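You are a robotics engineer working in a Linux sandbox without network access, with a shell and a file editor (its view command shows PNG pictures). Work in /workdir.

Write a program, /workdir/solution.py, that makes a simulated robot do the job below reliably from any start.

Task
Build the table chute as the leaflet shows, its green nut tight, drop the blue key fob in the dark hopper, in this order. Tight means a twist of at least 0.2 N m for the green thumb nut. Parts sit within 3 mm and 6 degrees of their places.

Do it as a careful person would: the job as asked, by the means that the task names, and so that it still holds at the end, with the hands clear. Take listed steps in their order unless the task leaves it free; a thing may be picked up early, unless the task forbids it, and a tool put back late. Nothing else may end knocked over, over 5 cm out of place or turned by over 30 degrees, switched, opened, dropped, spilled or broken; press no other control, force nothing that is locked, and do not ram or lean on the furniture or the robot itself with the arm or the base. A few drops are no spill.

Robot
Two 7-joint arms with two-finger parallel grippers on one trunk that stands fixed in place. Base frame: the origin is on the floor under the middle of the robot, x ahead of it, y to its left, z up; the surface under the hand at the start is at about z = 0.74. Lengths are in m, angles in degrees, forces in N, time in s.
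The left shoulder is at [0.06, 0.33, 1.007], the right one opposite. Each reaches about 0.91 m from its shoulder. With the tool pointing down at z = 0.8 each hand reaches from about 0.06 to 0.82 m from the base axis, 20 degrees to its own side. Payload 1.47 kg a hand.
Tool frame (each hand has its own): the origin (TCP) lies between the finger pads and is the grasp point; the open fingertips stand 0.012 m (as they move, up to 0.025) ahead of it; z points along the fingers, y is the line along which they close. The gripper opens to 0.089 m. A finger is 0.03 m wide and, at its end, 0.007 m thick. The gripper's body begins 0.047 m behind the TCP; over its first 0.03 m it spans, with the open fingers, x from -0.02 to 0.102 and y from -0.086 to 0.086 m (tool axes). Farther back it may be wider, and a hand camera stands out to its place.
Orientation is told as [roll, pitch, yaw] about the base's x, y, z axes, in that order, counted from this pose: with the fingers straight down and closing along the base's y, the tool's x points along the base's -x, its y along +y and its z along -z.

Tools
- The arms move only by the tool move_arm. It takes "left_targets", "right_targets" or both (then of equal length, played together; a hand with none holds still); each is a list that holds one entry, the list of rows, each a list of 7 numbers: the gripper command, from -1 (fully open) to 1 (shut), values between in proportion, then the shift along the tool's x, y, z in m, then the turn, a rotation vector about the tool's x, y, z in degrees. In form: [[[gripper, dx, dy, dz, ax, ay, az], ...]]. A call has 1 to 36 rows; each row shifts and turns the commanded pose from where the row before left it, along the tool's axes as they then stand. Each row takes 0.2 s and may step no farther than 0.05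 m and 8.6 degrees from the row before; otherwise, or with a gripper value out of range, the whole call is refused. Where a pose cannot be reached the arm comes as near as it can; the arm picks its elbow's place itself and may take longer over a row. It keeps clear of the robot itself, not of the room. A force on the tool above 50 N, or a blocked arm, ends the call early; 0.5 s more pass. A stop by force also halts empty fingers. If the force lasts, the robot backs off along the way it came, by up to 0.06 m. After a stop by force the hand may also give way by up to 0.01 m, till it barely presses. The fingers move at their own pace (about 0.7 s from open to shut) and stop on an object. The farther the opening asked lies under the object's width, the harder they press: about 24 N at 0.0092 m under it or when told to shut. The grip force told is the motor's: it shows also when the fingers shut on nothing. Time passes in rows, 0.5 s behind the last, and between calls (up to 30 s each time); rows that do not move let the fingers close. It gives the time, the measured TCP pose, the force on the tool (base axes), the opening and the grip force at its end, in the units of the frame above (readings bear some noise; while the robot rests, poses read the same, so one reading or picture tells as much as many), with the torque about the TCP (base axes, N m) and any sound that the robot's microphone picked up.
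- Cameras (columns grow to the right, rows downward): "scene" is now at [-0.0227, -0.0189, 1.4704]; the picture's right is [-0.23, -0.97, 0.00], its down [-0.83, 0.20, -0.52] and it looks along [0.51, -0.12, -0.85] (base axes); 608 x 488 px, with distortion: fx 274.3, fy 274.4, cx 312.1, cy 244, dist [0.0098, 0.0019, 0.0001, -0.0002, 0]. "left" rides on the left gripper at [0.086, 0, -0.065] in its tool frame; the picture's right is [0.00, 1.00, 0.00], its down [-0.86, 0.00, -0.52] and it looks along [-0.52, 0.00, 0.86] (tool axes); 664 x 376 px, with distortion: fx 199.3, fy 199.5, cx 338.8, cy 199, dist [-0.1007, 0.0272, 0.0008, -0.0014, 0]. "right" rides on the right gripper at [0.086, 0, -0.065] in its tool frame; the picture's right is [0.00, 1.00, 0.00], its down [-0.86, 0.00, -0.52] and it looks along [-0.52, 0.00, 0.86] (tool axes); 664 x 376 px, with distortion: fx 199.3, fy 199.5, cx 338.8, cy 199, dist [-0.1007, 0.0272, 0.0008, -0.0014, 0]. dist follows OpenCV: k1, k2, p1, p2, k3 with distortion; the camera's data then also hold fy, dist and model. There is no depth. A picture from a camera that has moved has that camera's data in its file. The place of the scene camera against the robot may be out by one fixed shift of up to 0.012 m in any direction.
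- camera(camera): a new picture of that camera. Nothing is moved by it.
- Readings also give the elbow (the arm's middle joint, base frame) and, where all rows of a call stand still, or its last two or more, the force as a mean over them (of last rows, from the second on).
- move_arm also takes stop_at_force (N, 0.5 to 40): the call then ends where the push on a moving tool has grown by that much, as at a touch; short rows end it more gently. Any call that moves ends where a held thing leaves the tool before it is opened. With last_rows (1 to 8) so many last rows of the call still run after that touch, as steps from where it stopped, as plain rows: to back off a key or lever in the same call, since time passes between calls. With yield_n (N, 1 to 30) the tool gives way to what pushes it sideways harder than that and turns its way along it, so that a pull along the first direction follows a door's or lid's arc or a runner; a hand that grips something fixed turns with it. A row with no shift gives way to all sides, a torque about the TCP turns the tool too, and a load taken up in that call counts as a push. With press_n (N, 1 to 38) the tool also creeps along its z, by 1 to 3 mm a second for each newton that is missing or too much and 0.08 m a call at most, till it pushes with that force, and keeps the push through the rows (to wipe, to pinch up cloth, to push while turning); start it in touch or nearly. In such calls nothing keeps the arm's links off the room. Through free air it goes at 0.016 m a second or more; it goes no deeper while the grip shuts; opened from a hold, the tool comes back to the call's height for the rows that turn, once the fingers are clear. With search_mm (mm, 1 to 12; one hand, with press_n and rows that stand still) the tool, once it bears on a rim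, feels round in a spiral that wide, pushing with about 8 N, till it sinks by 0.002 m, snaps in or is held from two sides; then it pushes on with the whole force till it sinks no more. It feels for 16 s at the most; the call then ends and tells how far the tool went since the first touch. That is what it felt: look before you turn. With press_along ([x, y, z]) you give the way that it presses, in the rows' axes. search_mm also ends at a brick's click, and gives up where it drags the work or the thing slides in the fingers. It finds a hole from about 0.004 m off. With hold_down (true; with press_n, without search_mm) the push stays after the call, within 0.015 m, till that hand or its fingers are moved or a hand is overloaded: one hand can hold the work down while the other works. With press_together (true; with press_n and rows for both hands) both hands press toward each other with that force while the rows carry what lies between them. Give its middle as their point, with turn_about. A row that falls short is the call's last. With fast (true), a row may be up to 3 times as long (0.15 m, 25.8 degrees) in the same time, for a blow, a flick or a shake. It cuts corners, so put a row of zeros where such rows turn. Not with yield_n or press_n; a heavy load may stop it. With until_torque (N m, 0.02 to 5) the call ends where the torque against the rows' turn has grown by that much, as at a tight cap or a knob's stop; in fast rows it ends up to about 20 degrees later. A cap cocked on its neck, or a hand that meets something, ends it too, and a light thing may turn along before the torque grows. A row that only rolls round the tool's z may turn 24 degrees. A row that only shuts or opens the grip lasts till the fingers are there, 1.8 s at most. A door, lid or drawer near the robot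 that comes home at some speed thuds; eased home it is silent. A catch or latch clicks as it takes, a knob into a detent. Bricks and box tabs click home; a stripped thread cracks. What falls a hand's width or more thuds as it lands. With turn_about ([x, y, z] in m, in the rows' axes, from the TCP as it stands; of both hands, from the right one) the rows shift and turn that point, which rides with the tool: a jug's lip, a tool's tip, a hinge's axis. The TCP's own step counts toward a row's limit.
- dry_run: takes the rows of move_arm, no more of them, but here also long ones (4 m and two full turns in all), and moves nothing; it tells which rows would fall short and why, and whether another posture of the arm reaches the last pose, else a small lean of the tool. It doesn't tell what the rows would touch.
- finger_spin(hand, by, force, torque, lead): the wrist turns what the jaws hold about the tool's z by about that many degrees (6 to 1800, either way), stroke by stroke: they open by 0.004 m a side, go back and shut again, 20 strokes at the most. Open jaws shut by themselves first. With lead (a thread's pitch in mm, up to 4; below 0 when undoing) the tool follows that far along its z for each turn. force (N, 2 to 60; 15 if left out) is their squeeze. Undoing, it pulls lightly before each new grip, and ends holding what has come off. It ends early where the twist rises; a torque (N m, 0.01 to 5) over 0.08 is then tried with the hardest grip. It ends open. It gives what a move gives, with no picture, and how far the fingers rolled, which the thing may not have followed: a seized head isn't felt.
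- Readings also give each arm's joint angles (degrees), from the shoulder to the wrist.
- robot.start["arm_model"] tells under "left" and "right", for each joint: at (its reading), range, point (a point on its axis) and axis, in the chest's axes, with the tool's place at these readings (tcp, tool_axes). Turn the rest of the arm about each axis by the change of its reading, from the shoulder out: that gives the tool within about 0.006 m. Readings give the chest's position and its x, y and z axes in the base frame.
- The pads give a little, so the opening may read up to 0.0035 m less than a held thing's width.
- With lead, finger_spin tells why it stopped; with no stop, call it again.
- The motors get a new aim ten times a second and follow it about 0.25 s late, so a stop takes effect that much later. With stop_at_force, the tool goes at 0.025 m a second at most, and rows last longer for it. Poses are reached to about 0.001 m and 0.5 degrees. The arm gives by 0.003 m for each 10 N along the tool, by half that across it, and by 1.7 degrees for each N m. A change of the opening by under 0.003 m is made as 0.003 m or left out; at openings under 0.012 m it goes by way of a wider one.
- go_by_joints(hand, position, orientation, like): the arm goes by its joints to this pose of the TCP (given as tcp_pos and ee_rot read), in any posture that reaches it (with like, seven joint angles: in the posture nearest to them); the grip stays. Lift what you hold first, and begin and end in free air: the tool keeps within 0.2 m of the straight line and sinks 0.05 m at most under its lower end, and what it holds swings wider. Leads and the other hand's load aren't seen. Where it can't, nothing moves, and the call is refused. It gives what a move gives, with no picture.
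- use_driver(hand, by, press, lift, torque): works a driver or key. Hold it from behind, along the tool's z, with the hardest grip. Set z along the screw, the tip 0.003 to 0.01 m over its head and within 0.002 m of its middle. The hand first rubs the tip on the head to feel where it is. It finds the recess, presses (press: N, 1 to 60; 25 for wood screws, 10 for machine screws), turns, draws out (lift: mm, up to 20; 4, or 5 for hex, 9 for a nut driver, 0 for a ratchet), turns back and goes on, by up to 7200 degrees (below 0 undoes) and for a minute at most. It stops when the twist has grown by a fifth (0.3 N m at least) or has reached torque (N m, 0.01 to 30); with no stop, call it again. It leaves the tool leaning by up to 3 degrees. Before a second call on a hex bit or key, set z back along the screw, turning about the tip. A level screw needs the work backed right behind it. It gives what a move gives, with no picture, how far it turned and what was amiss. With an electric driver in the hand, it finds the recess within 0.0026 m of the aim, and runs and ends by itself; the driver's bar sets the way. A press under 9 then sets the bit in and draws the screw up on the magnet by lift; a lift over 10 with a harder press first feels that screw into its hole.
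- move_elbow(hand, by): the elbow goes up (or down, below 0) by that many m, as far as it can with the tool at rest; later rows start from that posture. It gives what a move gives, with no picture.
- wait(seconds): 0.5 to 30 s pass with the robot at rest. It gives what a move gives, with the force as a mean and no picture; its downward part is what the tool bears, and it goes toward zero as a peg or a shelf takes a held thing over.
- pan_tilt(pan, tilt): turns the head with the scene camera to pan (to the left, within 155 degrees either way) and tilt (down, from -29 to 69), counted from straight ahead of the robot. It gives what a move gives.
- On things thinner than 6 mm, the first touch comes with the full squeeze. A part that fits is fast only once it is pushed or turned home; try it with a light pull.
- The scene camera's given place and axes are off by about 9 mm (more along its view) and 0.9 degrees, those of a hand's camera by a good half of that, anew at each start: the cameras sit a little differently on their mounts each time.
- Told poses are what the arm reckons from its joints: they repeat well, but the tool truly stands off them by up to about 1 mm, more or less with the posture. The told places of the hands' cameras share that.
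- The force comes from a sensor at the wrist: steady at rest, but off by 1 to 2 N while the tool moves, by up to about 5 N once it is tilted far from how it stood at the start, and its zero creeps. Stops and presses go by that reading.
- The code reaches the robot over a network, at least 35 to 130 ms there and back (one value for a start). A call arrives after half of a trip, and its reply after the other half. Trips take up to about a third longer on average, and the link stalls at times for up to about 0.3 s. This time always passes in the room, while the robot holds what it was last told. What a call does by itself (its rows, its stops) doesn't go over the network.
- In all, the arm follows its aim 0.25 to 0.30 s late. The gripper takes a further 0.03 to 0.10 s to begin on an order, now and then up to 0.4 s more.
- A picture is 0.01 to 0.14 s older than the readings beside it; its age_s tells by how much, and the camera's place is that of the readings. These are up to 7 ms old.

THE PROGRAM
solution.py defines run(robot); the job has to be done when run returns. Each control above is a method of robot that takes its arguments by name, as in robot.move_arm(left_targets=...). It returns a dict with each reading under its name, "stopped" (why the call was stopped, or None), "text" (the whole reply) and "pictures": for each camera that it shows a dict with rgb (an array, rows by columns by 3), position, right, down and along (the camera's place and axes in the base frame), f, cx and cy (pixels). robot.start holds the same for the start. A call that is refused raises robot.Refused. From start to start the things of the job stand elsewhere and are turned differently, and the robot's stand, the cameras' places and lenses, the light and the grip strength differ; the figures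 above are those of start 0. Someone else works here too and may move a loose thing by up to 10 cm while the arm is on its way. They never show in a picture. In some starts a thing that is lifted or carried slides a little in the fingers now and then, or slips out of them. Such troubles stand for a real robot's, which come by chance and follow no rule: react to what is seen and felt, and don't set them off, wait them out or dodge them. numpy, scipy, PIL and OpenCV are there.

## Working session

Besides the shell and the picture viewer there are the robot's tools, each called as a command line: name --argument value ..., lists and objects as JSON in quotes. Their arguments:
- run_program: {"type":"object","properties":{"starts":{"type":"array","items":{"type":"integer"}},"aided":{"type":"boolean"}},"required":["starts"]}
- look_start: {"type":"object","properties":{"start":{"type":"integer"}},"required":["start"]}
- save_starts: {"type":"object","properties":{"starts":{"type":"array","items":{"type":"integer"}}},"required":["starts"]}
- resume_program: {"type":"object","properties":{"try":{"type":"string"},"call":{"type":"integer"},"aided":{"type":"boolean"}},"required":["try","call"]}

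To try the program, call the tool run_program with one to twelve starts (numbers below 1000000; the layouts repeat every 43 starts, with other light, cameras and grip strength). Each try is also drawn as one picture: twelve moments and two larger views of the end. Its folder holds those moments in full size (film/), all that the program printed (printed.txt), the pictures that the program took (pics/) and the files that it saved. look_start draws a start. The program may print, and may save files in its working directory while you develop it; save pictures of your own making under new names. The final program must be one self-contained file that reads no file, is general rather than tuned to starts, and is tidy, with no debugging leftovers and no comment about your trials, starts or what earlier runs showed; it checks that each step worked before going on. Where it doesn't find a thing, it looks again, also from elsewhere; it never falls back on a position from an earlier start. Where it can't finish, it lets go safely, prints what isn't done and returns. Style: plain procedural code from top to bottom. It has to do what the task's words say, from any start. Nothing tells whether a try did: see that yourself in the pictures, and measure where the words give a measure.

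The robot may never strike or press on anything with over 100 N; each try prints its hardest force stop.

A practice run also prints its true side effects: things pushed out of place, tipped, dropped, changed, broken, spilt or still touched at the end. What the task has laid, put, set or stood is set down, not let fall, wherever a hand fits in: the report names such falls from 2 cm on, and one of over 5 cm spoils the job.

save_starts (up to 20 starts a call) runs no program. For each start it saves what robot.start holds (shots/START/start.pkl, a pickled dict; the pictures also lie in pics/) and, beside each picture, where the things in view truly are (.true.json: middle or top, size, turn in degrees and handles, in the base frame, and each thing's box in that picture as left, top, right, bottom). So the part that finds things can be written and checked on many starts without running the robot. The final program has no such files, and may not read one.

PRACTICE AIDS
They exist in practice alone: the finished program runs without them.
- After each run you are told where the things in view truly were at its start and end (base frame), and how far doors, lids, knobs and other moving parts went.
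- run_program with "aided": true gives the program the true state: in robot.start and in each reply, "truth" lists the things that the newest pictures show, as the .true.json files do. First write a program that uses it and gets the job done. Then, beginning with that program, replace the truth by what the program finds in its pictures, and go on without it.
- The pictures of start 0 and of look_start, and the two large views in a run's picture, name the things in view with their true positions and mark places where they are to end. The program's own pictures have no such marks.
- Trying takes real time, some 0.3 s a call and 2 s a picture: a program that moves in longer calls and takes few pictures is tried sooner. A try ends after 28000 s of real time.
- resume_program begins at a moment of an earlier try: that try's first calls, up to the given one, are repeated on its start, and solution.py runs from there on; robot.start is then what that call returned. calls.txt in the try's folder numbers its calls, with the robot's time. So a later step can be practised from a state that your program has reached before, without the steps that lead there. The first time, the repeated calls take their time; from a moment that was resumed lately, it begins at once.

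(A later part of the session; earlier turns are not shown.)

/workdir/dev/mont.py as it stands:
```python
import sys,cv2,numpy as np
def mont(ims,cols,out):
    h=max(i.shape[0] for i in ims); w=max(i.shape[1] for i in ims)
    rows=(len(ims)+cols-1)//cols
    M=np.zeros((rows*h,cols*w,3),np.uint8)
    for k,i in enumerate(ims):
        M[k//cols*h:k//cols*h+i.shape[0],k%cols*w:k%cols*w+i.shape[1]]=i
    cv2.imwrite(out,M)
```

```bash
cd /workdir; ls; ls src dev; wc -l src/*; cat src/a_head.py src/b_solid.py
```

```text
dev
pics
runs
shots
solution.py
src
start0
view
dev:
P2.pkl
P3.pkl
cam.py
env.py
f1.py
f2.py
f3.py
h1.py
k1.py
kin0.py
m1.py
m2.py
m3.py
m4.py
m5.py
mont.py
plates.pkl
q.py
shape.py
shapes.py
t1.py
tab.py
x1.py
x2.py
x3.py
xlib.py

src:
a_head.py
b_solid.py
c_arm.py
d_models.py
e_vision.py
   74 src/a_head.py
  114 src/b_solid.py
   88 src/c_arm.py
  133 src/d_models.py
  229 src/e_vision.py
  638 total
"""Builds the table chute from its leaflet, tightens its nut and drops the key fob in its hopper.

Every thing is a small solid model. The hand cameras fit these models to the edges in their
pictures, a planner picks grips that the arms reach without touching anything else, and each
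part is felt home and then looked at before the next one is fetched.
"""
import cv2
import numpy as np
from scipy.spatial import ConvexHull
from scipy.spatial.transform import Rotation

MM = 0.001
UP = np.array([0.0, 0.0, 1.0])
FINGERS_DOWN = np.diag([-1.0, 1.0, -1.0])
HANDS = ("left", "right")


# ---------------------------------------------------------------- poses (4 x 4 matrices)

def pose_of(place=(0, 0, 0), axes=None):
    pose = np.eye(4)
    pose[:3, 3] = place
    if axes is not None:
        pose[:3, :3] = axes
    return pose


def shift(x=0.0, y=0.0, z=0.0):
    return pose_of((x, y, z))


def turn(axis, degrees):
    c, s = np.cos(np.radians(degrees)), np.sin(np.radians(degrees))
    i, j = {"x": (1, 2), "y": (2, 0), "z": (0, 1)}[axis]
    pose = np.eye(4)
    pose[i, i], pose[i, j], pose[j, i], pose[j, j] = c, -s, s, c
    return pose


def inverse(pose):
    return pose_of(-pose[:3, :3].T @ pose[:3, 3], pose[:3, :3].T)


def carry(pose, points):
    return points @ pose[:3, :3].T + pose[:3, 3]


def raised(pose, height):
    return shift(z=height) @ pose


def from_step(step):
    """The pose for a shift (m) followed by a rotation vector (rad)."""
    return pose_of(step[:3], cv2.Rodrigues(np.array(step[3:6], float))[0])


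def to_step(pose):
    return np.r_[pose[:3, 3], Rotation.from_matrix(pose[:3, :3]).as_rotvec()]


def apart(a, b):
    """Distance (m) and angle (degrees) between two poses."""
    step = to_step(inverse(a) @ b)
    return np.linalg.norm(step[:3]), np.degrees(np.linalg.norm(step[3:]))


def heading(pose):
    return np.degrees(np.arctan2(pose[1, 0], pose[0, 0]))


def unit(vectors):
    return vectors / np.maximum(np.linalg.norm(vectors, axis=-1, keepdims=True), 1e-12)


# ---------------------------------------------------------------- solids: unions of convex pieces

def box(x0, x1, y0, y1, z0, z1):
    return np.array([(x, y, z) for x in (x0, x1) for y in (y0, y1) for z in (z0, z1)], float)


def upright(outline, z0, z1):
    return np.array([(x, y, z) for z in (z0, z1) for x, y in outline], float)


def sideways(profile, y0, y1):
    return np.array([(x, y, z) for y in (y0, y1) for x, z in profile], float)


def circle(radius, count, x=0.0, y=0.0):
    angles = np.arange(count) * 2 * np.pi / count
    return np.c_[x + radius * np.cos(angles), y + radius * np.sin(angles)]


def cut_corners(x0, x1, y0, y1, cut):
    return [(x0 + cut, y0), (x1 - cut, y0), (x1, y0 + cut), (x1, y1 - cut),
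            (x1 - cut, y1), (x0 + cut, y1), (x0, y1 - cut), (x0, y0 + cut)]


def walls(x, y, levels):
    """Four walls round (x, y). A level is (z, inner half x, inner half y, outer half x, outer half y)."""
    corners = [(1, 1), (-1, 1), (-1, -1), (1, -1), (1, 1)]
    return [np.array([(x + sx * level[k], y + sy * level[k + 1], level[0])
                      for sx, sy in corners[side:side + 2] for level in levels for k in (1, 3)])
            for side in range(4)]


def convex_piece(corners):
    """The planes of a convex piece, and its edges as (corner, corner, plane, plane)."""
    hull = ConvexHull(corners)
    planes, face_of = [], []
    for plane in hull.equations:
        same = [k for k, known in enumerate(planes) if plane[:3] @ known[:3] > 0.99995]
        if not same:
            planes.append(plane)
        face_of.append(same[0] if same else len(planes) - 1)
    edges = []
    for k, triangle in enumerate(hull.simplices):
        for corner, other in enumerate(hull.neighbors[k]):
            if other > k and face_of[other] != face_of[k]:
                edges.append((*np.delete(triangle, corner), face_of[k], face_of[other]))
    return np.array(planes), edges


def depth_in(model, points):
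    """How far each point lies outside the solid (below 0: inside)."""
    heights = points @ model["planes"][:, :3].T + model["planes"][:, 3]
    return np.maximum.reduceat(heights, model["first"], axis=1).min(axis=1)


def solid(pieces, spacing=2.0, marks=()):
    """A model from convex pieces (mm), with sample points along the edges that show.

    Marks are further lines on its faces, each as (one end, other end, the face's normal).
    """
    pieces = [piece * MM for piece in pieces]
    hulls = [convex_piece(piece) for piece in pieces]
    corners = np.vstack(pieces)
    middle = (corners.min(axis=0) + corners.max(axis=0)) / 2
    model = {"corners": corners, "middle": middle, "radius": np.linalg.norm(corners - middle, axis=1).max(),
             "cuts": np.cumsum([len(piece) for piece in pieces[:-1]]),
             "planes": np.vstack([planes for planes, _ in hulls]),
             "first": np.cumsum([0] + [len(planes) for planes, _ in hulls[:-1]])}
    lines = [(piece[a], piece[b], planes[left, :3], planes[right, :3], 0)
             for piece, (planes, edges) in zip(pieces, hulls) for a, b, left, right in edges]
    lines += [(np.array(a) * MM, np.array(b) * MM, normal, normal, 1) for a, b, normal in marks]
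    rows = []
    for a, b, left, right, is_mark in lines:
        count = int(round(np.linalg.norm(b - a) / (spacing * MM)))
        rows += [np.r_[a + (k + 0.5) / count * (b - a), unit(b - a), left, right, is_mark] for k in range(count)]
    points, along, left, right, is_mark = np.split(np.array(rows), [3, 6, 9, 12], axis=1)
    is_mark = is_mark[:, 0] > 0
    shows, seam = np.zeros((2, len(points)), bool)
    for face, other in ((left, right), (right, left)):
        inward = 0.3 * MM * unit(face * np.sum(face * other, axis=1, keepdims=True) - other)
        above = 0.05 * MM * face
        bare = depth_in(model, points + inward + above) > 0
        flush = (depth_in(model, points - inward + above) > 0) & (depth_in(model, points - inward - above) < 0)
        shows |= bare
        seam |= bare & flush
    keep = np.flatnonzero(shows & ~seam | is_mark)
    keep = keep[np.sort(np.unique(np.round(points[keep] / (0.2 * MM)), axis=0, return_index=True)[1])]
    model.update(points=points[keep], along=along[keep], left=left[keep], right=right[keep],
                 sharp=(is_mark | (np.sum(left * right, axis=1) < 0.85))[keep])
    return model


def hidden_by(model, eye, points):
    """Which points the solid hides from the eye; both are given in the solid's frame."""
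    start = model["planes"][:, :3] @ eye + model["planes"][:, 3] + 0.1 * MM
    slope = (points - eye) @ model["planes"][:, :3].T
    slope[np.abs(slope) < 1e-12] = 1e-12
    reach = -start / slope
    enter = np.maximum.reduceat(np.where(slope < 0, reach, 0.0), model["first"], axis=1)
    leave = np.minimum.reduceat(np.where(slope > 0, reach, 1.0), model["first"], axis=1)
    return (enter < leave).any(axis=1)


def edges_seen(model, eye):
    """The edge samples that an eye in the solid's frame sees, and which of them are outlines."""
    sight = unit(eye - model["points"])
    left, right = np.sum(sight * model["left"], axis=1), np.sum(sight * model["right"], axis=1)
    outline = left * right < 0
    crease = (np.minimum(left, right) > 0.12) & model["sharp"]
    index = np.flatnonzero(outline | crease)
    index = index[~hidden_by(model, eye, model["points"][index])]
    return index, outline[index]
```

```bash
cd /workdir; cat src/c_arm.py src/d_models.py
```

```text
# ---------------------------------------------------------------- the arms' geometry

def spins(axis, angles):
    """Rotation matrices about y or z for an array of angles (rad)."""
    c, s = np.cos(angles), np.sin(angles)
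    out = np.zeros(np.shape(angles) + (3, 3))
    i, j, k = (2, 0, 1) if axis == "y" else (0, 1, 2)
    out[..., i, i], out[..., i, j], out[..., j, i], out[..., j, j], out[..., k, k] = c, -s, s, c, 1.0
    return out


def arm_geometry(start, hand):
    """The arm's joints and tool at zero joint angles, counted from its shoulder."""
    told = start["arm_model"][hand]
    moved, points, axes = np.eye(4), [], []
    for angle, point, axis in zip(told["at"], np.array(told["point"]), unit(np.array(told["axis"]))):
        points.append(carry(moved, point))
        axes.append(moved[:3, :3] @ axis)
        moved = moved @ shift(*point) @ from_step(np.r_[0, 0, 0, -np.radians(angle) * axis]) @ shift(*-point)
    in_plane = np.array([1.0, 0.0, 1.0])
    return {"shoulder": points[0] + start["chest position"], "signs": np.sign(np.sum(axes, axis=1)),
            "elbow": (points[3] - points[0]) * in_plane, "forearm": (points[5] - points[3]) * in_plane,
            "reach": (carry(moved, np.array(told["tcp"])) - points[5]) * in_plane,
            "tool": np.round(moved[:3, :3] @ np.array(told["tool_axes"]).T), "range": np.array(told["range"])}


def arm_poses(arm, joints):
    """Tool poses, elbows and wrists for rows of joint angles."""
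    a = np.radians(np.atleast_2d(joints)) * arm["signs"]
    upper = spins("z", a[:, 0]) @ spins("y", a[:, 1]) @ spins("z", a[:, 2])
    fore = upper @ spins("y", a[:, 3])
    palm = fore @ spins("z", a[:, 4]) @ spins("y", a[:, 5])
    elbows = arm["shoulder"] + upper @ arm["elbow"]
    wrists = elbows + fore @ arm["forearm"]
    tools = np.tile(np.eye(4), (len(a), 1, 1))
    tools[:, :3, :3] = palm @ spins("z", a[:, 6]) @ arm["tool"]
    tools[:, :3, 3] = wrists + palm @ arm["reach"]
    return tools, elbows, wrists


def all_postures(arm, tool):
    """Joint angles that reach the tool pose, solved in closed form for each angle of the last joint."""
    last = np.radians(np.arange(-170.0, 171.0, 2.0))
    palm = tool[:3, :3] @ arm["tool"].T @ spins("z", -last)
    wrist = tool[:3, 3] - palm @ arm["reach"] - arm["shoulder"]
    upper, fore = arm["elbow"], arm["forearm"]
    bend = (np.sum(wrist ** 2, axis=1) - upper @ upper - fore @ fore) / (2 * np.linalg.norm(upper) * np.linalg.norm(fore))
    fourth = np.arccos(np.clip(bend, -1, 1)) + np.arctan2(upper[0], upper[2]) - np.arctan2(fore[0], fore[2])
    in_fore = spins("y", -fourth) @ upper + fore
    in_palm = np.einsum("nji,nj->ni", palm, wrist)
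    sine = -in_palm[:, 1] / in_fore[:, 0]
    ok = (np.abs(bend) < 0.985) & (np.abs(sine) < 1)
    last, palm, fourth, in_fore, in_palm, sine = last[ok], palm[ok], fourth[ok], in_fore[ok], in_palm[ok], sine[ok]
    found = []
    for fifth in (np.arcsin(sine), np.pi - np.arcsin(sine)):
        sixth = np.arctan2(in_fore[:, 0] * np.cos(fifth), in_fore[:, 2]) - np.arctan2(in_palm[:, 0], in_palm[:, 2])
        top = palm @ spins("y", -sixth) @ spins("z", -fifth) @ spins("y", -fourth)
        for way in (1, -1):
            found.append(np.c_[np.arctan2(way * top[:, 1, 2], way * top[:, 0, 2]),
                               way * np.arccos(np.clip(top[:, 2, 2], -1, 1)),
                               np.arctan2(way * top[:, 2, 1], -way * top[:, 2, 0]), fourth, fifth, sixth, last])
    joints = (np.degrees(np.vstack(found)) * arm["signs"] + 180) % 360 - 180
    return joints[((joints > arm["range"][:, 0] + 5) & (joints < arm["range"][:, 1] - 5)).all(axis=1)]


def posture_costs(arm, joints):
    """Low for an arm with its elbow up, away from the trunk, from its stops and from full stretch."""
    _, elbows, wrists = arm_poses(arm, joints)
    slack = np.minimum(joints - arm["range"][:, 0], arm["range"][:, 1] - joints)
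    cost = np.sum(np.maximum(30 - slack, 0) ** 2, axis=1) / 250
    cost += (joints[:, 2] / 60) ** 2 + (joints[:, 4] / 50) ** 2 + (joints[:, 0] / 150) ** 2
    cost += (np.maximum(50 - joints[:, 3], 0) / 12) ** 2
    cost += (np.maximum(1.12 - elbows[:, 2], 0) / 0.03) ** 2 + (np.maximum(0.9 - wrists[:, 2], 0) / 0.03) ** 2
    return cost + (np.maximum(0.22 - np.linalg.norm(elbows[:, :2], axis=1), 0) / 0.02) ** 2


def best_posture(arm, tool, near=None):
    """The easiest joint angles for a tool pose and their cost, or (None, inf)."""
    joints = all_postures(arm, tool)
    if not len(joints):
        return None, np.inf
    cost = posture_costs(arm, joints)
    if near is not None:
        cost = cost + np.sum(((joints - near) / 60) ** 2, axis=1)
    best = np.argmin(cost)
    return (joints[best], cost[best]) if cost[best] < 12 else (None, np.inf)


# ---------------------------------------------------------------- the kit and the hand (sizes in mm)

SOCKET_Y = {"short pillar": 94.0, "medium pillar": 161.0, "tall pillar": 228.0}
PILLAR_HEIGHT = {"short pillar": 66.0, "medium pillar": 102.0, "tall pillar": 145.0}
PILLAR_UNDER = {"low section": "short pillar", "medium section": "medium pillar", "high section": "tall pillar"}
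PLATE_TOP, BOARD_TOP = 8.0, 6.0
MAST_X, MAST_Y, MAST_TOP, TENON_TOP, STUD_TOP = 80.0, 228.0, 226.0, 239.0, 249.0
SIGN_SLOT, GUARD_SLOT = (-51.0, 161.0), (0.0, -88.3)
HOPPER_HOLE, HOPPER_ARM, HOPPER_RIM = 81.7, 14.0, 44.0
NUT_HEIGHT = 13.0


def pocket(x, y, inner, outer, z0, z1):
    return walls(x, y, [(z, *inner, *outer) for z in (z0, z1)])


def bar(x, y, z0, z1):
    """A 20 mm profile and the lips of its four grooves."""
    lips = [[(x + 9.9 * a - side * b, y + 9.9 * b + side * a, z) for z in (z0, z1)] + [(a, b, 0)]
            for a, b in ((1, 0), (0, 1), (-1, 0), (0, -1)) for side in (2.3, -2.3)]
    return [box(x - 9.9, x + 9.9, y - 9.9, y + 9.9, z0, z1)], lips


def plate_model():
    pieces, lips = bar(MAST_X, MAST_Y, PLATE_TOP, MAST_TOP)
    pieces += [upright(cut_corners(-79.9, 79.9, -98.4, 263, 3), 0, PLATE_TOP), box(79.9, 102.6, 200, 255, 0, PLATE_TOP),
               upright(cut_corners(MAST_X - 6.8, MAST_X + 6.8, MAST_Y - 6.8, MAST_Y + 6.8, 0.1), MAST_TOP, TENON_TOP),
               upright(circle(2.8, 8, MAST_X, MAST_Y), TENON_TOP, STUD_TOP)]
    for y in SOCKET_Y.values():
        pieces += pocket(0, y, (10.6, 10.6), (13.6, 13.6), PLATE_TOP, 27.5)
    pieces += pocket(*SIGN_SLOT, (2.9, 31.2), (5.5, 33.7), PLATE_TOP, 18.3)
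    pieces += pocket(*GUARD_SLOT, (20.6, 5.0), (23.5, 7.5), PLATE_TOP, 24.5)
    return solid(pieces, 4.0, lips)


def section_model(back, wall_top, floor):
    """A slide section; x runs downhill and the origin lies under its socket."""
    profile = [(back, 0), (32.4, 0)] + wall_top
    pieces = [sideways(profile, 25, 27.8), sideways(profile, -27.8, -25),
              sideways([(-32.4, 0), (32.4, 0), (32.4, 8), (-32.4, floor)], -25, 25)]
    if back < -32.4:
        pieces.append(box(back, -32.4, -25, 25, 0, wall_top[-1][1]))
    return solid(pieces, 2.5)


def hopper_model():
    near, far = HOPPER_HOLE - 7.5, HOPPER_HOLE + 7.5
    throat = (14.3, 24, 24, 27.7, 27.7)
    pieces = walls(0, 0, [(0, *throat[1:]), throat]) + walls(0, 0, [throat, (HOPPER_RIM, 37.8, 37.8, 41.4, 41.4)])
    pieces += [box(-16, 16, 27.7, near, 0, HOPPER_ARM), box(-16, 16, far, 97.6, 0, HOPPER_ARM),
               box(-16, -7.5, near, far, 0, HOPPER_ARM), box(7.5, 16, near, far, 0, HOPPER_ARM)]
    return solid(pieces, 2.5)


def guard_model():
    """The guard stands on its tab, and its head leans toward +y."""
    levels = [(0, 20.1, 0), (35.3, 20.1, 0), (54.2, 29, 0), (84.4, 29, 13.7), (90.4, 23, 16.4)]
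    rings = [[(side * half, y + skin, z) for side in (1, -1) for skin in (-2.8, 2.8)] for z, half, y in levels]
    return solid([np.array(sum(rings[a:b], []), float) for a, b in ((0, 2), (1, 3), (2, 5))])


def kit_models():
    stations = (32.4, 16.2, 0, -16.2, -32.4)
    bow = [(10.4 + 22 * np.cos(a), 60.8 + 22 * np.sin(a)) for a in np.linspace(0, np.pi / 2, 6)]
    pillar_board = [upright(cut_corners(-90, 90, -29.7, 29.7, 3), 0, BOARD_TOP)]
    for x in (-60, 0, 60):
        pillar_board += pocket(x, 0, (11.6, 11.6), (14.2, 14.2), BOARD_TOP, 22.2)
    print_board = [upright(cut_corners(-109.7, 109.7, -36, 36, 3), 0, BOARD_TOP)]
    print_board += pocket(-74.8, 0, (23.7, 4.1), (26.3, 6.6), BOARD_TOP, 11.5)
    print_board += pocket(-5, 0, (21.3, 6), (24.2, 8.7), BOARD_TOP, 21.7)
    print_board += pocket(67.8, 0, (31.1, 4), (33.6, 6.2), BOARD_TOP, 14)
    models = {
        "plate": plate_model(), "hopper": hopper_model(), "guard": guard_model(),
        "low section": section_model(-32.4, list(zip(stations, (36.4, 47.9, 57.1, 64, 68.2))), 40.3),
        "medium section": section_model(-32.4, list(zip(stations, (36.6, 49.9, 61, 69.6, 75.2))), 47.3),
        "high section": section_model(-35.6, bow + [(-35.6, 82.8)], 50.5),
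        "nut": solid([upright(circle(13.6, 24), 0, NUT_HEIGHT)], 3.5),
        "sign": solid([box(-30, 30, -2.4, 2.4, 0, 33.5)]),
        "fob": solid([sideways(cut_corners(-22.3, 22.3, 0, 18.6, 2.5), -2.8, 2.8)]),
        "pillar board": solid(pillar_board, 3.0), "print board": solid(print_board, 3.0),
        "dish": solid([upright(circle(75, 48), 0, 49)], 9.8),
        "leaflet": solid([sideways([(-96, 0), (-94, 0), (46, 265), (44, 265)], -210, 210)], 6.0)}
    for name, height in PILLAR_HEIGHT.items():
        pieces, lips = bar(0, 0, 0, height)
        models[name] = solid(pieces, 2.5, lips)
    return models


def knuckle(width):
    """Where a finger's main joint stands (y, z in the tool frame, mm) at this opening (mm)."""
    y = width / 2 + 26
    return y, np.sqrt(55 ** 2 - (y - 35) ** 2) - 90.9


def fingertip(width):
    """How far the fingertips stand ahead of the TCP (mm)."""
    return knuckle(width)[1] + 61


def slab(outline, half):
    return np.array([(x, y, z) for x in (-half, half) for y, z in outline], float)


def hand_model(width):
    """The gripper with its camera and wrist at an opening (mm), in the tool frame."""
    key = round(width)
    if key not in HAND_MODELS:
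        (y, z), pad = knuckle(key), key / 2
        finger = [box(-15.5, 15.5, pad, pad + 7, z + 18, z + 61),
                  slab([(pad + 3, z + 10), (y + 8, z - 7), (y + 8, z + 5), (pad + 11, z + 52), (pad + 3, z + 52)], 8),
                  slab([(y + 8, z), (y - 8, z), (28, -90), (38, -98), (y / 2 + 33, z / 2 - 52)], 9),
                  slab([(y - 8, z + 21), (y - 22, z + 17), (14, -72), (27, -80), (y + 6, z)], 15.5)]
        body = np.vstack([upright(cut_corners(-20, 20, -47, 47, 8), -47, -60),
                          upright(cut_corners(-26, 26, -53, 53, 12), -80, -85), upright(circle(39, 8), -135, -150)])
        camera = sideways([(98, -60), (76, -73), (88, -94), (111, -81)], -16, 16)
        HAND_MODELS[key] = solid(finger + [piece * (1, -1, 1) for piece in finger] + [
            body, upright(circle(44, 8), -150, -230), sideways([(30, -125), (36, -133), (100, -85), (94, -77)], -7, 7),
            camera], 7.0)
    return HAND_MODELS[key]


def pad_model(width):
    """The two finger plates alone: the mark by which a hand camera learns how it sits on its mount."""
    z = knuckle(width)[1]
    return solid([box(-15.5, 15.5, side * width / 2, side * (width / 2 + 6.2), z + 20, z + 61) for side in (1, -1)])


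HAND_MODELS = {}
MODELS = kit_models()
PLACES = {}         # the pose of each thing that has been found, in the base frame
MOUNTS = {}         # for each hand camera: its true pose in the frame that the robot tells for it
```

```bash
cd /workdir; cat src/e_vision.py dev/env.py dev/t1.py dev/xlib.py
```

```text
# ---------------------------------------------------------------- pictures

def make_view(hand, picture, tool, width):
    """A picture of a hand camera, with the hand's pose and opening (mm) when it was taken."""
    u, _, vt = np.linalg.svd(np.stack([picture["right"], picture["down"], picture["along"]], axis=1))
    image = cv2.GaussianBlur(np.asarray(picture["rgb"], np.float32), (0, 0), 0.7)
    view = {"hand": hand, "image": image, "told": pose_of(picture["position"], u @ vt), "tool": tool, "width": width,
            "lens": (picture["f"], picture.get("fy", picture["f"]), picture["cx"], picture["cy"]),
            "dist": np.array(picture.get("dist", np.zeros(5)), float), "maps": {}}
    view["clear"] = clear_of_hand(view)
    return view


def eye_of(view):
    return view["told"] @ MOUNTS[view["hand"]]


def project(view, points):
    """Pixels for points in the camera's frame; those behind it land far outside the picture."""
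    fx, fy, cx, cy = view["lens"]
    k1, k2, p1, p2, _ = view["dist"]
    depth = np.maximum(points[..., 2], 1e-3)
    x, y = points[..., 0] / depth, points[..., 1] / depth
    r2 = np.minimum(x * x + y * y, 6.0)
    scale = 1 + k1 * r2 + k2 * r2 * r2
    return np.stack([fx * (x * scale + 2 * p1 * x * y + p2 * (r2 + 2 * x * x)) + cx,
                     fy * (y * scale + p1 * (r2 + 2 * y * y) + 2 * p2 * x * y) + cy], axis=-1)


def pixels_of(view, points):
    return project(view, carry(inverse(eye_of(view)), points))


def look_up(table, pixels):
    """The values of a per-pixel table at these pixels; its border stands for all that lies outside."""
    column = np.clip(pixels[..., 0] + 0.5, 0, table.shape[1] - 1).astype(int)
    row = np.clip(pixels[..., 1] + 0.5, 0, table.shape[0] - 1).astype(int)
    return table[row, column]


def clear_of_hand(view):
    """1 where the picture shows neither its own rim nor its own hand, with room for an uncertain mount."""
    clear = np.zeros(view["image"].shape[:2], np.uint8)
    clear[5:-5, 5:-5] = 1
    hand = hand_model(view["width"])
    points = carry(inverse(eye_of(view)) @ view["tool"], hand["corners"])
    for piece in np.split(points, hand["cuts"])[:8]:
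        outline = cv2.convexHull(project(view, piece[piece[:, 2] > 0.01]).astype(np.int32))
        cv2.fillConvexPoly(clear, outline, 0)
        cv2.polylines(clear, [outline], True, 0, 10)
    clear[int(view["lens"][3] + 0.62 * view["lens"][1]):] = 0
    return clear


def edge_field(view, blur):
    """The picture's edges as a field of (cos, sin) of twice their direction, strong ones counting about 1."""
    if blur not in view["maps"]:
        dx, dy = (cv2.Sobel(view["image"], -1, *order, scale=1 / 8) for order in ((1, 0), (0, 1)))
        field = np.dstack([np.mean(dx * dx - dy * dy, axis=2), np.mean(2 * dx * dy, axis=2)])
        power = np.linalg.norm(field, axis=2, keepdims=True)
        field /= np.sqrt(power) * (np.sqrt(power) + 8) + 8
        view["maps"][blur] = cv2.GaussianBlur(field * view["clear"][..., None], (0, 0), blur)
    return view["maps"][blur]


def colour_map(view, colour):
    """How much each pixel has the named colour (0 to 1), judged against the table's own colour."""
    if "table" not in view["maps"]:
        around = carry(PLACES["plate"], np.mgrid[-0.18:0.2:0.01, -0.4:0.65:0.01, 0:1].reshape(3, -1).T)
        pixels = pixels_of(view, around)
        samples = look_up(view["image"], pixels)[look_up(view["clear"], pixels) > 0]
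        samples = samples if len(samples) > 50 else view["image"].reshape(-1, 3)
        light = samples.sum(axis=1)
        table = np.median(samples[light >= np.median(light)], axis=0)
        red, green, blue = np.moveaxis(np.log((view["image"] + 8) / (table + 8)), 2, 0)
        bright, tint = (red + green + blue) / 3, blue - red
        marks = {"dark": np.minimum((-0.85 - bright) / 0.25, np.minimum(tint - 0.04, 0.55 - tint) / 0.08),
                 "grey": np.minimum((bright + 1.1) / 0.2, np.minimum(tint - 0.14, 0.6 - tint) / 0.08),
                 "orange": (red - green - 0.3) / 0.15,
                 "green": np.minimum(green - red - 0.35, green - blue + 0.1) / 0.15,
                 "blue": np.minimum(tint - 0.7, blue - green - 0.3) / 0.15,
                 "table": np.minimum((0.13 - np.abs(tint) - np.abs(green - red)) / 0.05, (bright + 1.0) / 0.2)}
        view["maps"].update({name: np.clip(mark + 0.5, 0, 1) for name, mark in marks.items()})
    return view["maps"][colour]


# ---------------------------------------------------------------- fitting models to edges

def visible_edges(view, model, pose, blockers=(), in_hand=False):
    """Edge samples in view: their indices, pixels, normals in the picture, and which are outlines."""
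    eye = eye_of(view)
    to_camera = inverse(eye) @ pose
    index, outline = edges_seen(model, inverse(to_camera)[:3, 3])
    points = carry(to_camera, model["points"][index])
    pixels = project(view, points)
    if in_hand:
        height, width = view["clear"].shape
        keep = (np.abs(pixels - (width / 2, height / 2)) < (width / 2 - 5, height / 2 - 5)).all(axis=1)
    else:
        keep = look_up(view["clear"], pixels) > 0
    keep &= points[:, 2] > 0.02
    for other, other_pose in blockers:
        to_other = inverse(other_pose)
        lens, targets = carry(to_other, eye[:3, 3]), carry(to_other @ eye, points)
        sight, offset = unit(targets - lens), other["middle"] - lens
        test = keep & (offset @ offset - (sight @ offset) ** 2 < other["radius"] ** 2)
        if test.any():
            keep[test] = ~hidden_by(other, lens, targets[test])
    index, points, pixels = index[keep], points[keep], pixels[keep]
    along = unit(project(view, points + 1e-4 * model["along"][index] @ to_camera[:3, :3].T) - pixels)
    return index, pixels, along[:, ::-1] * (-1, 1), outline[keep]


def find_edges(view, pixels, normals, outline, reach):
    """For each sample, how far along its normal the picture's edge lies, and a weight (0: none there).

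    A sample looks no farther than half way to the model's next edge, and inner edges that lie too
    close to another to be told apart are left out; these get the weight -1.
    """
    along = normals[:, ::-1] * (1, -1)
    across = normals @ pixels.T - np.sum(normals * pixels, axis=1, keepdims=True)
    beside = along @ pixels.T - np.sum(along * pixels, axis=1, keepdims=True)
    parallel = (np.abs(beside) < 2) & (np.abs(normals @ normals.T) > 0.9)
    before = np.where(parallel & (across < -0.35), across, -99).max(axis=1)
    behind = np.where(parallel & (across > 0.35), across, 99).min(axis=1)
    steps = np.arange(-reach - 1.5, reach + 1.6, 0.5)
    profile = 0
    for side in (-1, 0, 1):
        spots = ((pixels + side * along)[:, None] + steps[:, None] * normals[:, None]).astype(np.float32)
        profile = profile + cv2.remap(view["image"], spots[..., 0], spots[..., 1], cv2.INTER_CUBIC,
                                      borderMode=cv2.BORDER_REPLICATE) / 3
    slope = np.sqrt(np.mean((profile[:, 2:] - profile[:, :-2]) ** 2, axis=2))
    steps, here = steps[2:-2], slope[:, 1:-1]
    peak = (here >= slope[:, :-2]) & (here > slope[:, 2:]) & (here > 2.0)
    peak &= steps > np.where(outline & (before > -2.5), -99, before / 2)[:, None]
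    peak &= steps < np.where(outline & (behind < 2.5), 99, behind / 2)[:, None]
    merit = np.where(peak, np.sqrt(here) * np.exp(-0.5 * (steps / (0.6 * reach)) ** 2), 0)
    rows, best = np.arange(len(pixels)), merit.argmax(axis=1)
    a, b, c = slope[rows, best], slope[rows, best + 1], slope[rows, best + 2]
    offsets = steps[best] + 0.25 * (a - c) / np.minimum(a - 2 * b + c, -1e-6)
    weights = np.where(merit.max(axis=1) > 0, b / (b + 8), 0)
    return np.where(weights > 0, offsets, 0), np.where(outline | (np.minimum(-before, behind) > 2.2), weights, -1)


def edge_equations(view, model, pose, reach, blockers=(), in_hand=False):
    """Offsets (pixels), weights, and how the offsets answer to a step of the thing and of the camera."""
    index, pixels, normals, outline = visible_edges(view, model, pose, blockers, in_hand)
    if len(index) < 4:
        return np.zeros(0), np.zeros(0), np.zeros((0, 6)), np.zeros((0, 6))
    offsets, weights = find_edges(view, pixels, normals, outline, reach)
    eye = eye_of(view)
    points = carry(inverse(eye) @ pose, model["points"][index])
    pull = np.stack([np.sum((project(view, points + 1e-5 * axis) - pixels) * normals, axis=1) / 1e-5
                     for axis in np.eye(3)], axis=1)
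    base_pull, lever = pull @ eye[:3, :3].T, (model["points"][index] - model["middle"]) @ pose[:3, :3].T
    keep = weights >= 0
    return (offsets[keep], weights[keep], np.c_[base_pull, np.cross(lever, base_pull)][keep],
            -np.c_[pull, np.cross(points, pull)][keep])


def nudged(model, pose, step):
    """The pose after a step in base axes, turning about the thing's middle."""
    middle = carry(pose, model["middle"])
    return shift(*middle) @ from_step(step) @ shift(*-middle) @ pose


def robust_step(offsets, weights, slopes, stiffness, drift, reach):
    """The least-squares step that discounts stray edges; stiffness pulls the drift so far back to zero."""
    step = np.zeros(slopes.shape[1])
    for scale in (1.0, 0.5, 0.35, 0.35):
        trust = weights / (1 + ((offsets - slopes @ step) / (scale * reach)) ** 2) ** 2
        step = np.linalg.solve(slopes.T @ (slopes * trust[:, None]) + stiffness,
                               slopes.T @ (trust * offsets) - stiffness @ drift)
    return step


def stiffness_of(millimetres, degrees, axes=np.eye(3)):
    """The prior of a fit, from the play along and about three axes."""
    frame = np.kron(np.eye(2), axes)
    return frame @ np.diag(1 / np.r_[np.array(millimetres) * MM, np.radians(degrees)] ** 2) @ frame.T


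STANDING = stiffness_of((20, 20, 0.01), (0.005, 0.005, 20))
LOOSE = stiffness_of((20, 20, 5), (5, 5, 20))


def blockers_for(*names):
    return [(MODELS[name], pose) for name, pose in PLACES.items() if name not in names and name != "dish"]


def fit(model, pose, views, stiffness, blockers=(), reaches=(4, 3, 2, 2), in_hand=False):
    """The pose nearby that lays the model's edges on those in the views."""
    drift = np.zeros(6)
    for reach in reaches:
        parts = [edge_equations(view, model, pose, reach, blockers, in_hand) for view in views]
        offsets, weights, slopes = (np.concatenate([part[k] for part in parts]) for k in range(3))
        step = robust_step(offsets, weights, slopes, stiffness, drift, reach)
        pose, drift = nudged(model, pose, step), drift + step
    return pose


def support(model, pose, views, blockers=(), in_hand=False):
    """How well the views bear the pose out (0 to 1), and on how many edge samples that rests."""
    parts = [edge_equations(view, model, pose, 2, blockers, in_hand) for view in views]
    offsets, weights = (np.concatenate([part[k] for part in parts]) for k in range(2))
    agreed = np.minimum(weights / 0.5, 1) * np.exp(-0.5 * (offsets / 0.8) ** 2)
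    return agreed.sum() / (len(agreed) + 5), len(agreed)


def sweep(model, poses, views, span, stride, blockers=(), blur=1.5, samples=110):
    """Slides each pose over a square of the table; gives (score, pose) of each one's best place, best first."""
    shifts = np.mgrid[-span:span + 1e-6:stride, -span:span + 1e-6:stride, 0:1].reshape(3, -1).T
    found = []
    for pose in poses:
        total, count = np.zeros(len(shifts)), 20
        for view in views:
            index, _, normals, _ = visible_edges(view, model, pose, blockers)
            some = slice(None, None, len(index) // samples + 1)
            index, normals = index[some], normals[some]
            to_camera = inverse(eye_of(view))
            points = carry(to_camera @ pose, model["points"][index]) + (shifts @ to_camera[:3, :3].T)[:, None]
            field = look_up(edge_field(view, blur), project(view, points.astype(np.float32)))
            total += field[..., 0] @ (normals[:, 0] ** 2 - normals[:, 1] ** 2) + field[..., 1] @ (2 * normals.prod(axis=1))
            count += len(index)
        best = np.argmax(total)
        found.append((total[best] / count, shift(*shifts[best]) @ pose))
    return sorted(found, key=lambda entry: -entry[0])


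import sys,os,pickle,time,glob,json
os.environ.setdefault('OMP_NUM_THREADS','1');os.environ.setdefault('OPENBLAS_NUM_THREADS','1')
sys.path.insert(0,'/workdir/dev')
for _f in sorted(glob.glob('/workdir/src/*.py')): exec(compile(open(_f).read(),_f,'exec'))
from mont import mont
np.set_printoptions(precision=3,suppress=True,linewidth=170)
cv2.setNumThreads(1)
def truth(s):
    D={}
    for f in glob.glob(f'/workdir/shots/{s%43}/pics/*.true.json'):
        for t in json.load(open(f))['things']: D[t['name']+('T' if 'top' in t else '')]=t
    return D
def overlay(v,items,z=1.0,c=None,size=None,flip=True,g=0.7):
    H,W=v['image'].shape[:2];size=size or (int(W*z),int(H*z));c=(W/2,H/2) if c is None else c;s=-z if flip else z
    A=np.array([[s,0,size[0]/2-s*c[0]],[0,s,size[1]/2-s*c[1]]])
    im=cv2.warpAffine((255*(np.clip(v['image'][:,:,::-1],0,255)/255.)**g).astype(np.uint8),A,size,flags=cv2.INTER_CUBIC)
    for it in items:
        m,T=it[:2];_,px,_,_=visible_edges(v,m,T,*it[2:])
        for q in px: cv2.circle(im,tuple(int(x*16) for x in A@np.r_[q,1]),10,(0,0,255),-1,cv2.LINE_AA,4)
    return im
exec(open('dev/env.py').read())
def tool_of(r,h): return pose_of(r[h+'_tcp_pos'],Rotation.from_euler('xyz',r[h+'_ee_rot'],degrees=True).as_matrix()@FINGERS_DOWN)
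out={}
for s in range(43):
    st=pickle.load(open(f'shots/{s}/start.pkl','rb'));t=time.time()
    MOUNTS.update({h:np.eye(4) for h in HANDS})
    V=[make_view(h,st['pictures'][h],tool_of(st,h),88.8) for h in HANDS]
    poses=[shift(x,y,0.74)@turn('z',a) for x in np.arange(.35,.8,.12) for y in np.arange(-.55,.2,.12) for a in (-5,0,5)]
    f=sweep(MODELS['plate'],poses,V,0.06,0.008,blur=2.0)
    T=fit(MODELS['plate'],f[0][1],V,STANDING,reaches=(6,4,3))
    other=[e[0] for e in f if apart(e[1],f[0][1])[0]>0.04][0]
    g=np.round((T[:2,3]-[.44,-.016])/.05)*.05+[.44,-.016];out[s]=g
    A={h:arm_geometry(st,h) for h in HANDS};m=g+[.08,.228]
    print(s,g,'err',((T[:2,3]-g)*1000).round(),'yaw %.1f sc %.2f/%.2f t %.1f'%(heading(T),f[0][0],other,time.time()-t),'mast dist',[round(float(np.linalg.norm(m-A[h]['shoulder'][:2])),3) for h in HANDS])
pickle.dump(out,open('dev/plates.pkl','wb'))
import numpy as np, cv2, pickle, time, json
from scipy.spatial.transform import Rotation as Rot
R0 = np.diag([-1.0, 1.0, -1.0])
S = {}
def rpy(r, p, y):
    return Rot.from_euler('xyz', [r, p, y], degrees=True).as_matrix() @ R0
def to_rpy(R):
    return Rot.from_matrix(R @ R0).as_euler('xyz', degrees=True)
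def note(r):
    S['r'] = r
    return r
def pose(h):
    r = S['r']
    return np.array(r[h + '_tcp_pos'], float), rpy(*r[h + '_ee_rot'])
def rows_to(p0, Ra, p1, Rb, g, step=0.045, ang=8.0):
    rv = Rot.from_matrix(Ra.T @ Rb).as_rotvec()
    n = int(max(1, np.ceil(np.linalg.norm(p1 - p0) / step), np.ceil(np.degrees(np.linalg.norm(rv)) / ang)))
    out = []
    for i in range(n):
        Ri = Ra @ Rot.from_rotvec(rv * i / n).as_matrix()
        out.append([float(g)] + [float(v) for v in Ri.T @ (p1 - p0) / n] + [float(v) for v in np.degrees(rv) / n])
    return out
def go(robot, h, p, R=None, g=None, step=0.045, **kw):
    p0, Ra = pose(h)
    if g is not None: S[h] = g
    rows = rows_to(p0, Ra, np.array(p, float), Ra if R is None else R, S.get(h, -1), step)
    for i in range(0, len(rows), 36):
        r = note(robot.move_arm(**{h + '_targets': [rows[i:i + 36]]}, **kw))
    q, Rq = pose(h)
    print('go', h, np.round(p, 4), 'err', np.round((q - p) * 1000, 1), 'rot', r[h + '_ee_rot'], 'F', r[h + '_force'], 'w', r[h+'_grip_width'], 'stop', r['stopped'], 'J', r[h + '_joint angles'])
    return r
CAMP = np.array([0.086, 0, -0.065])
CAMR = np.array([[0, 1, 0], [-0.8553, 0, -0.5181], [-0.5181, 0, 0.8553]]).T
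def cam_at(target, dist, azim, elev):
    a, e = np.radians(azim), np.radians(elev)
    along = np.array([np.cos(a) * np.cos(e), np.sin(a) * np.cos(e), -np.sin(e)])
    right = np.array([-np.sin(a), np.cos(a), 0])
    Rc = np.stack([right, np.cross(along, right), along], 1)
    R = Rot.from_matrix(Rc @ CAMR.T).as_matrix()
    return np.array(target) - dist * along - R @ CAMP, R
def snap(robot, c, name=None):
    r = robot.camera(camera=c)
    S.setdefault('log', []).append((name, c, {k: v for k, v in r.items()}))
    return r
def dump():
    pickle.dump(S.get('log', []), open('log.pkl', 'wb'))
```

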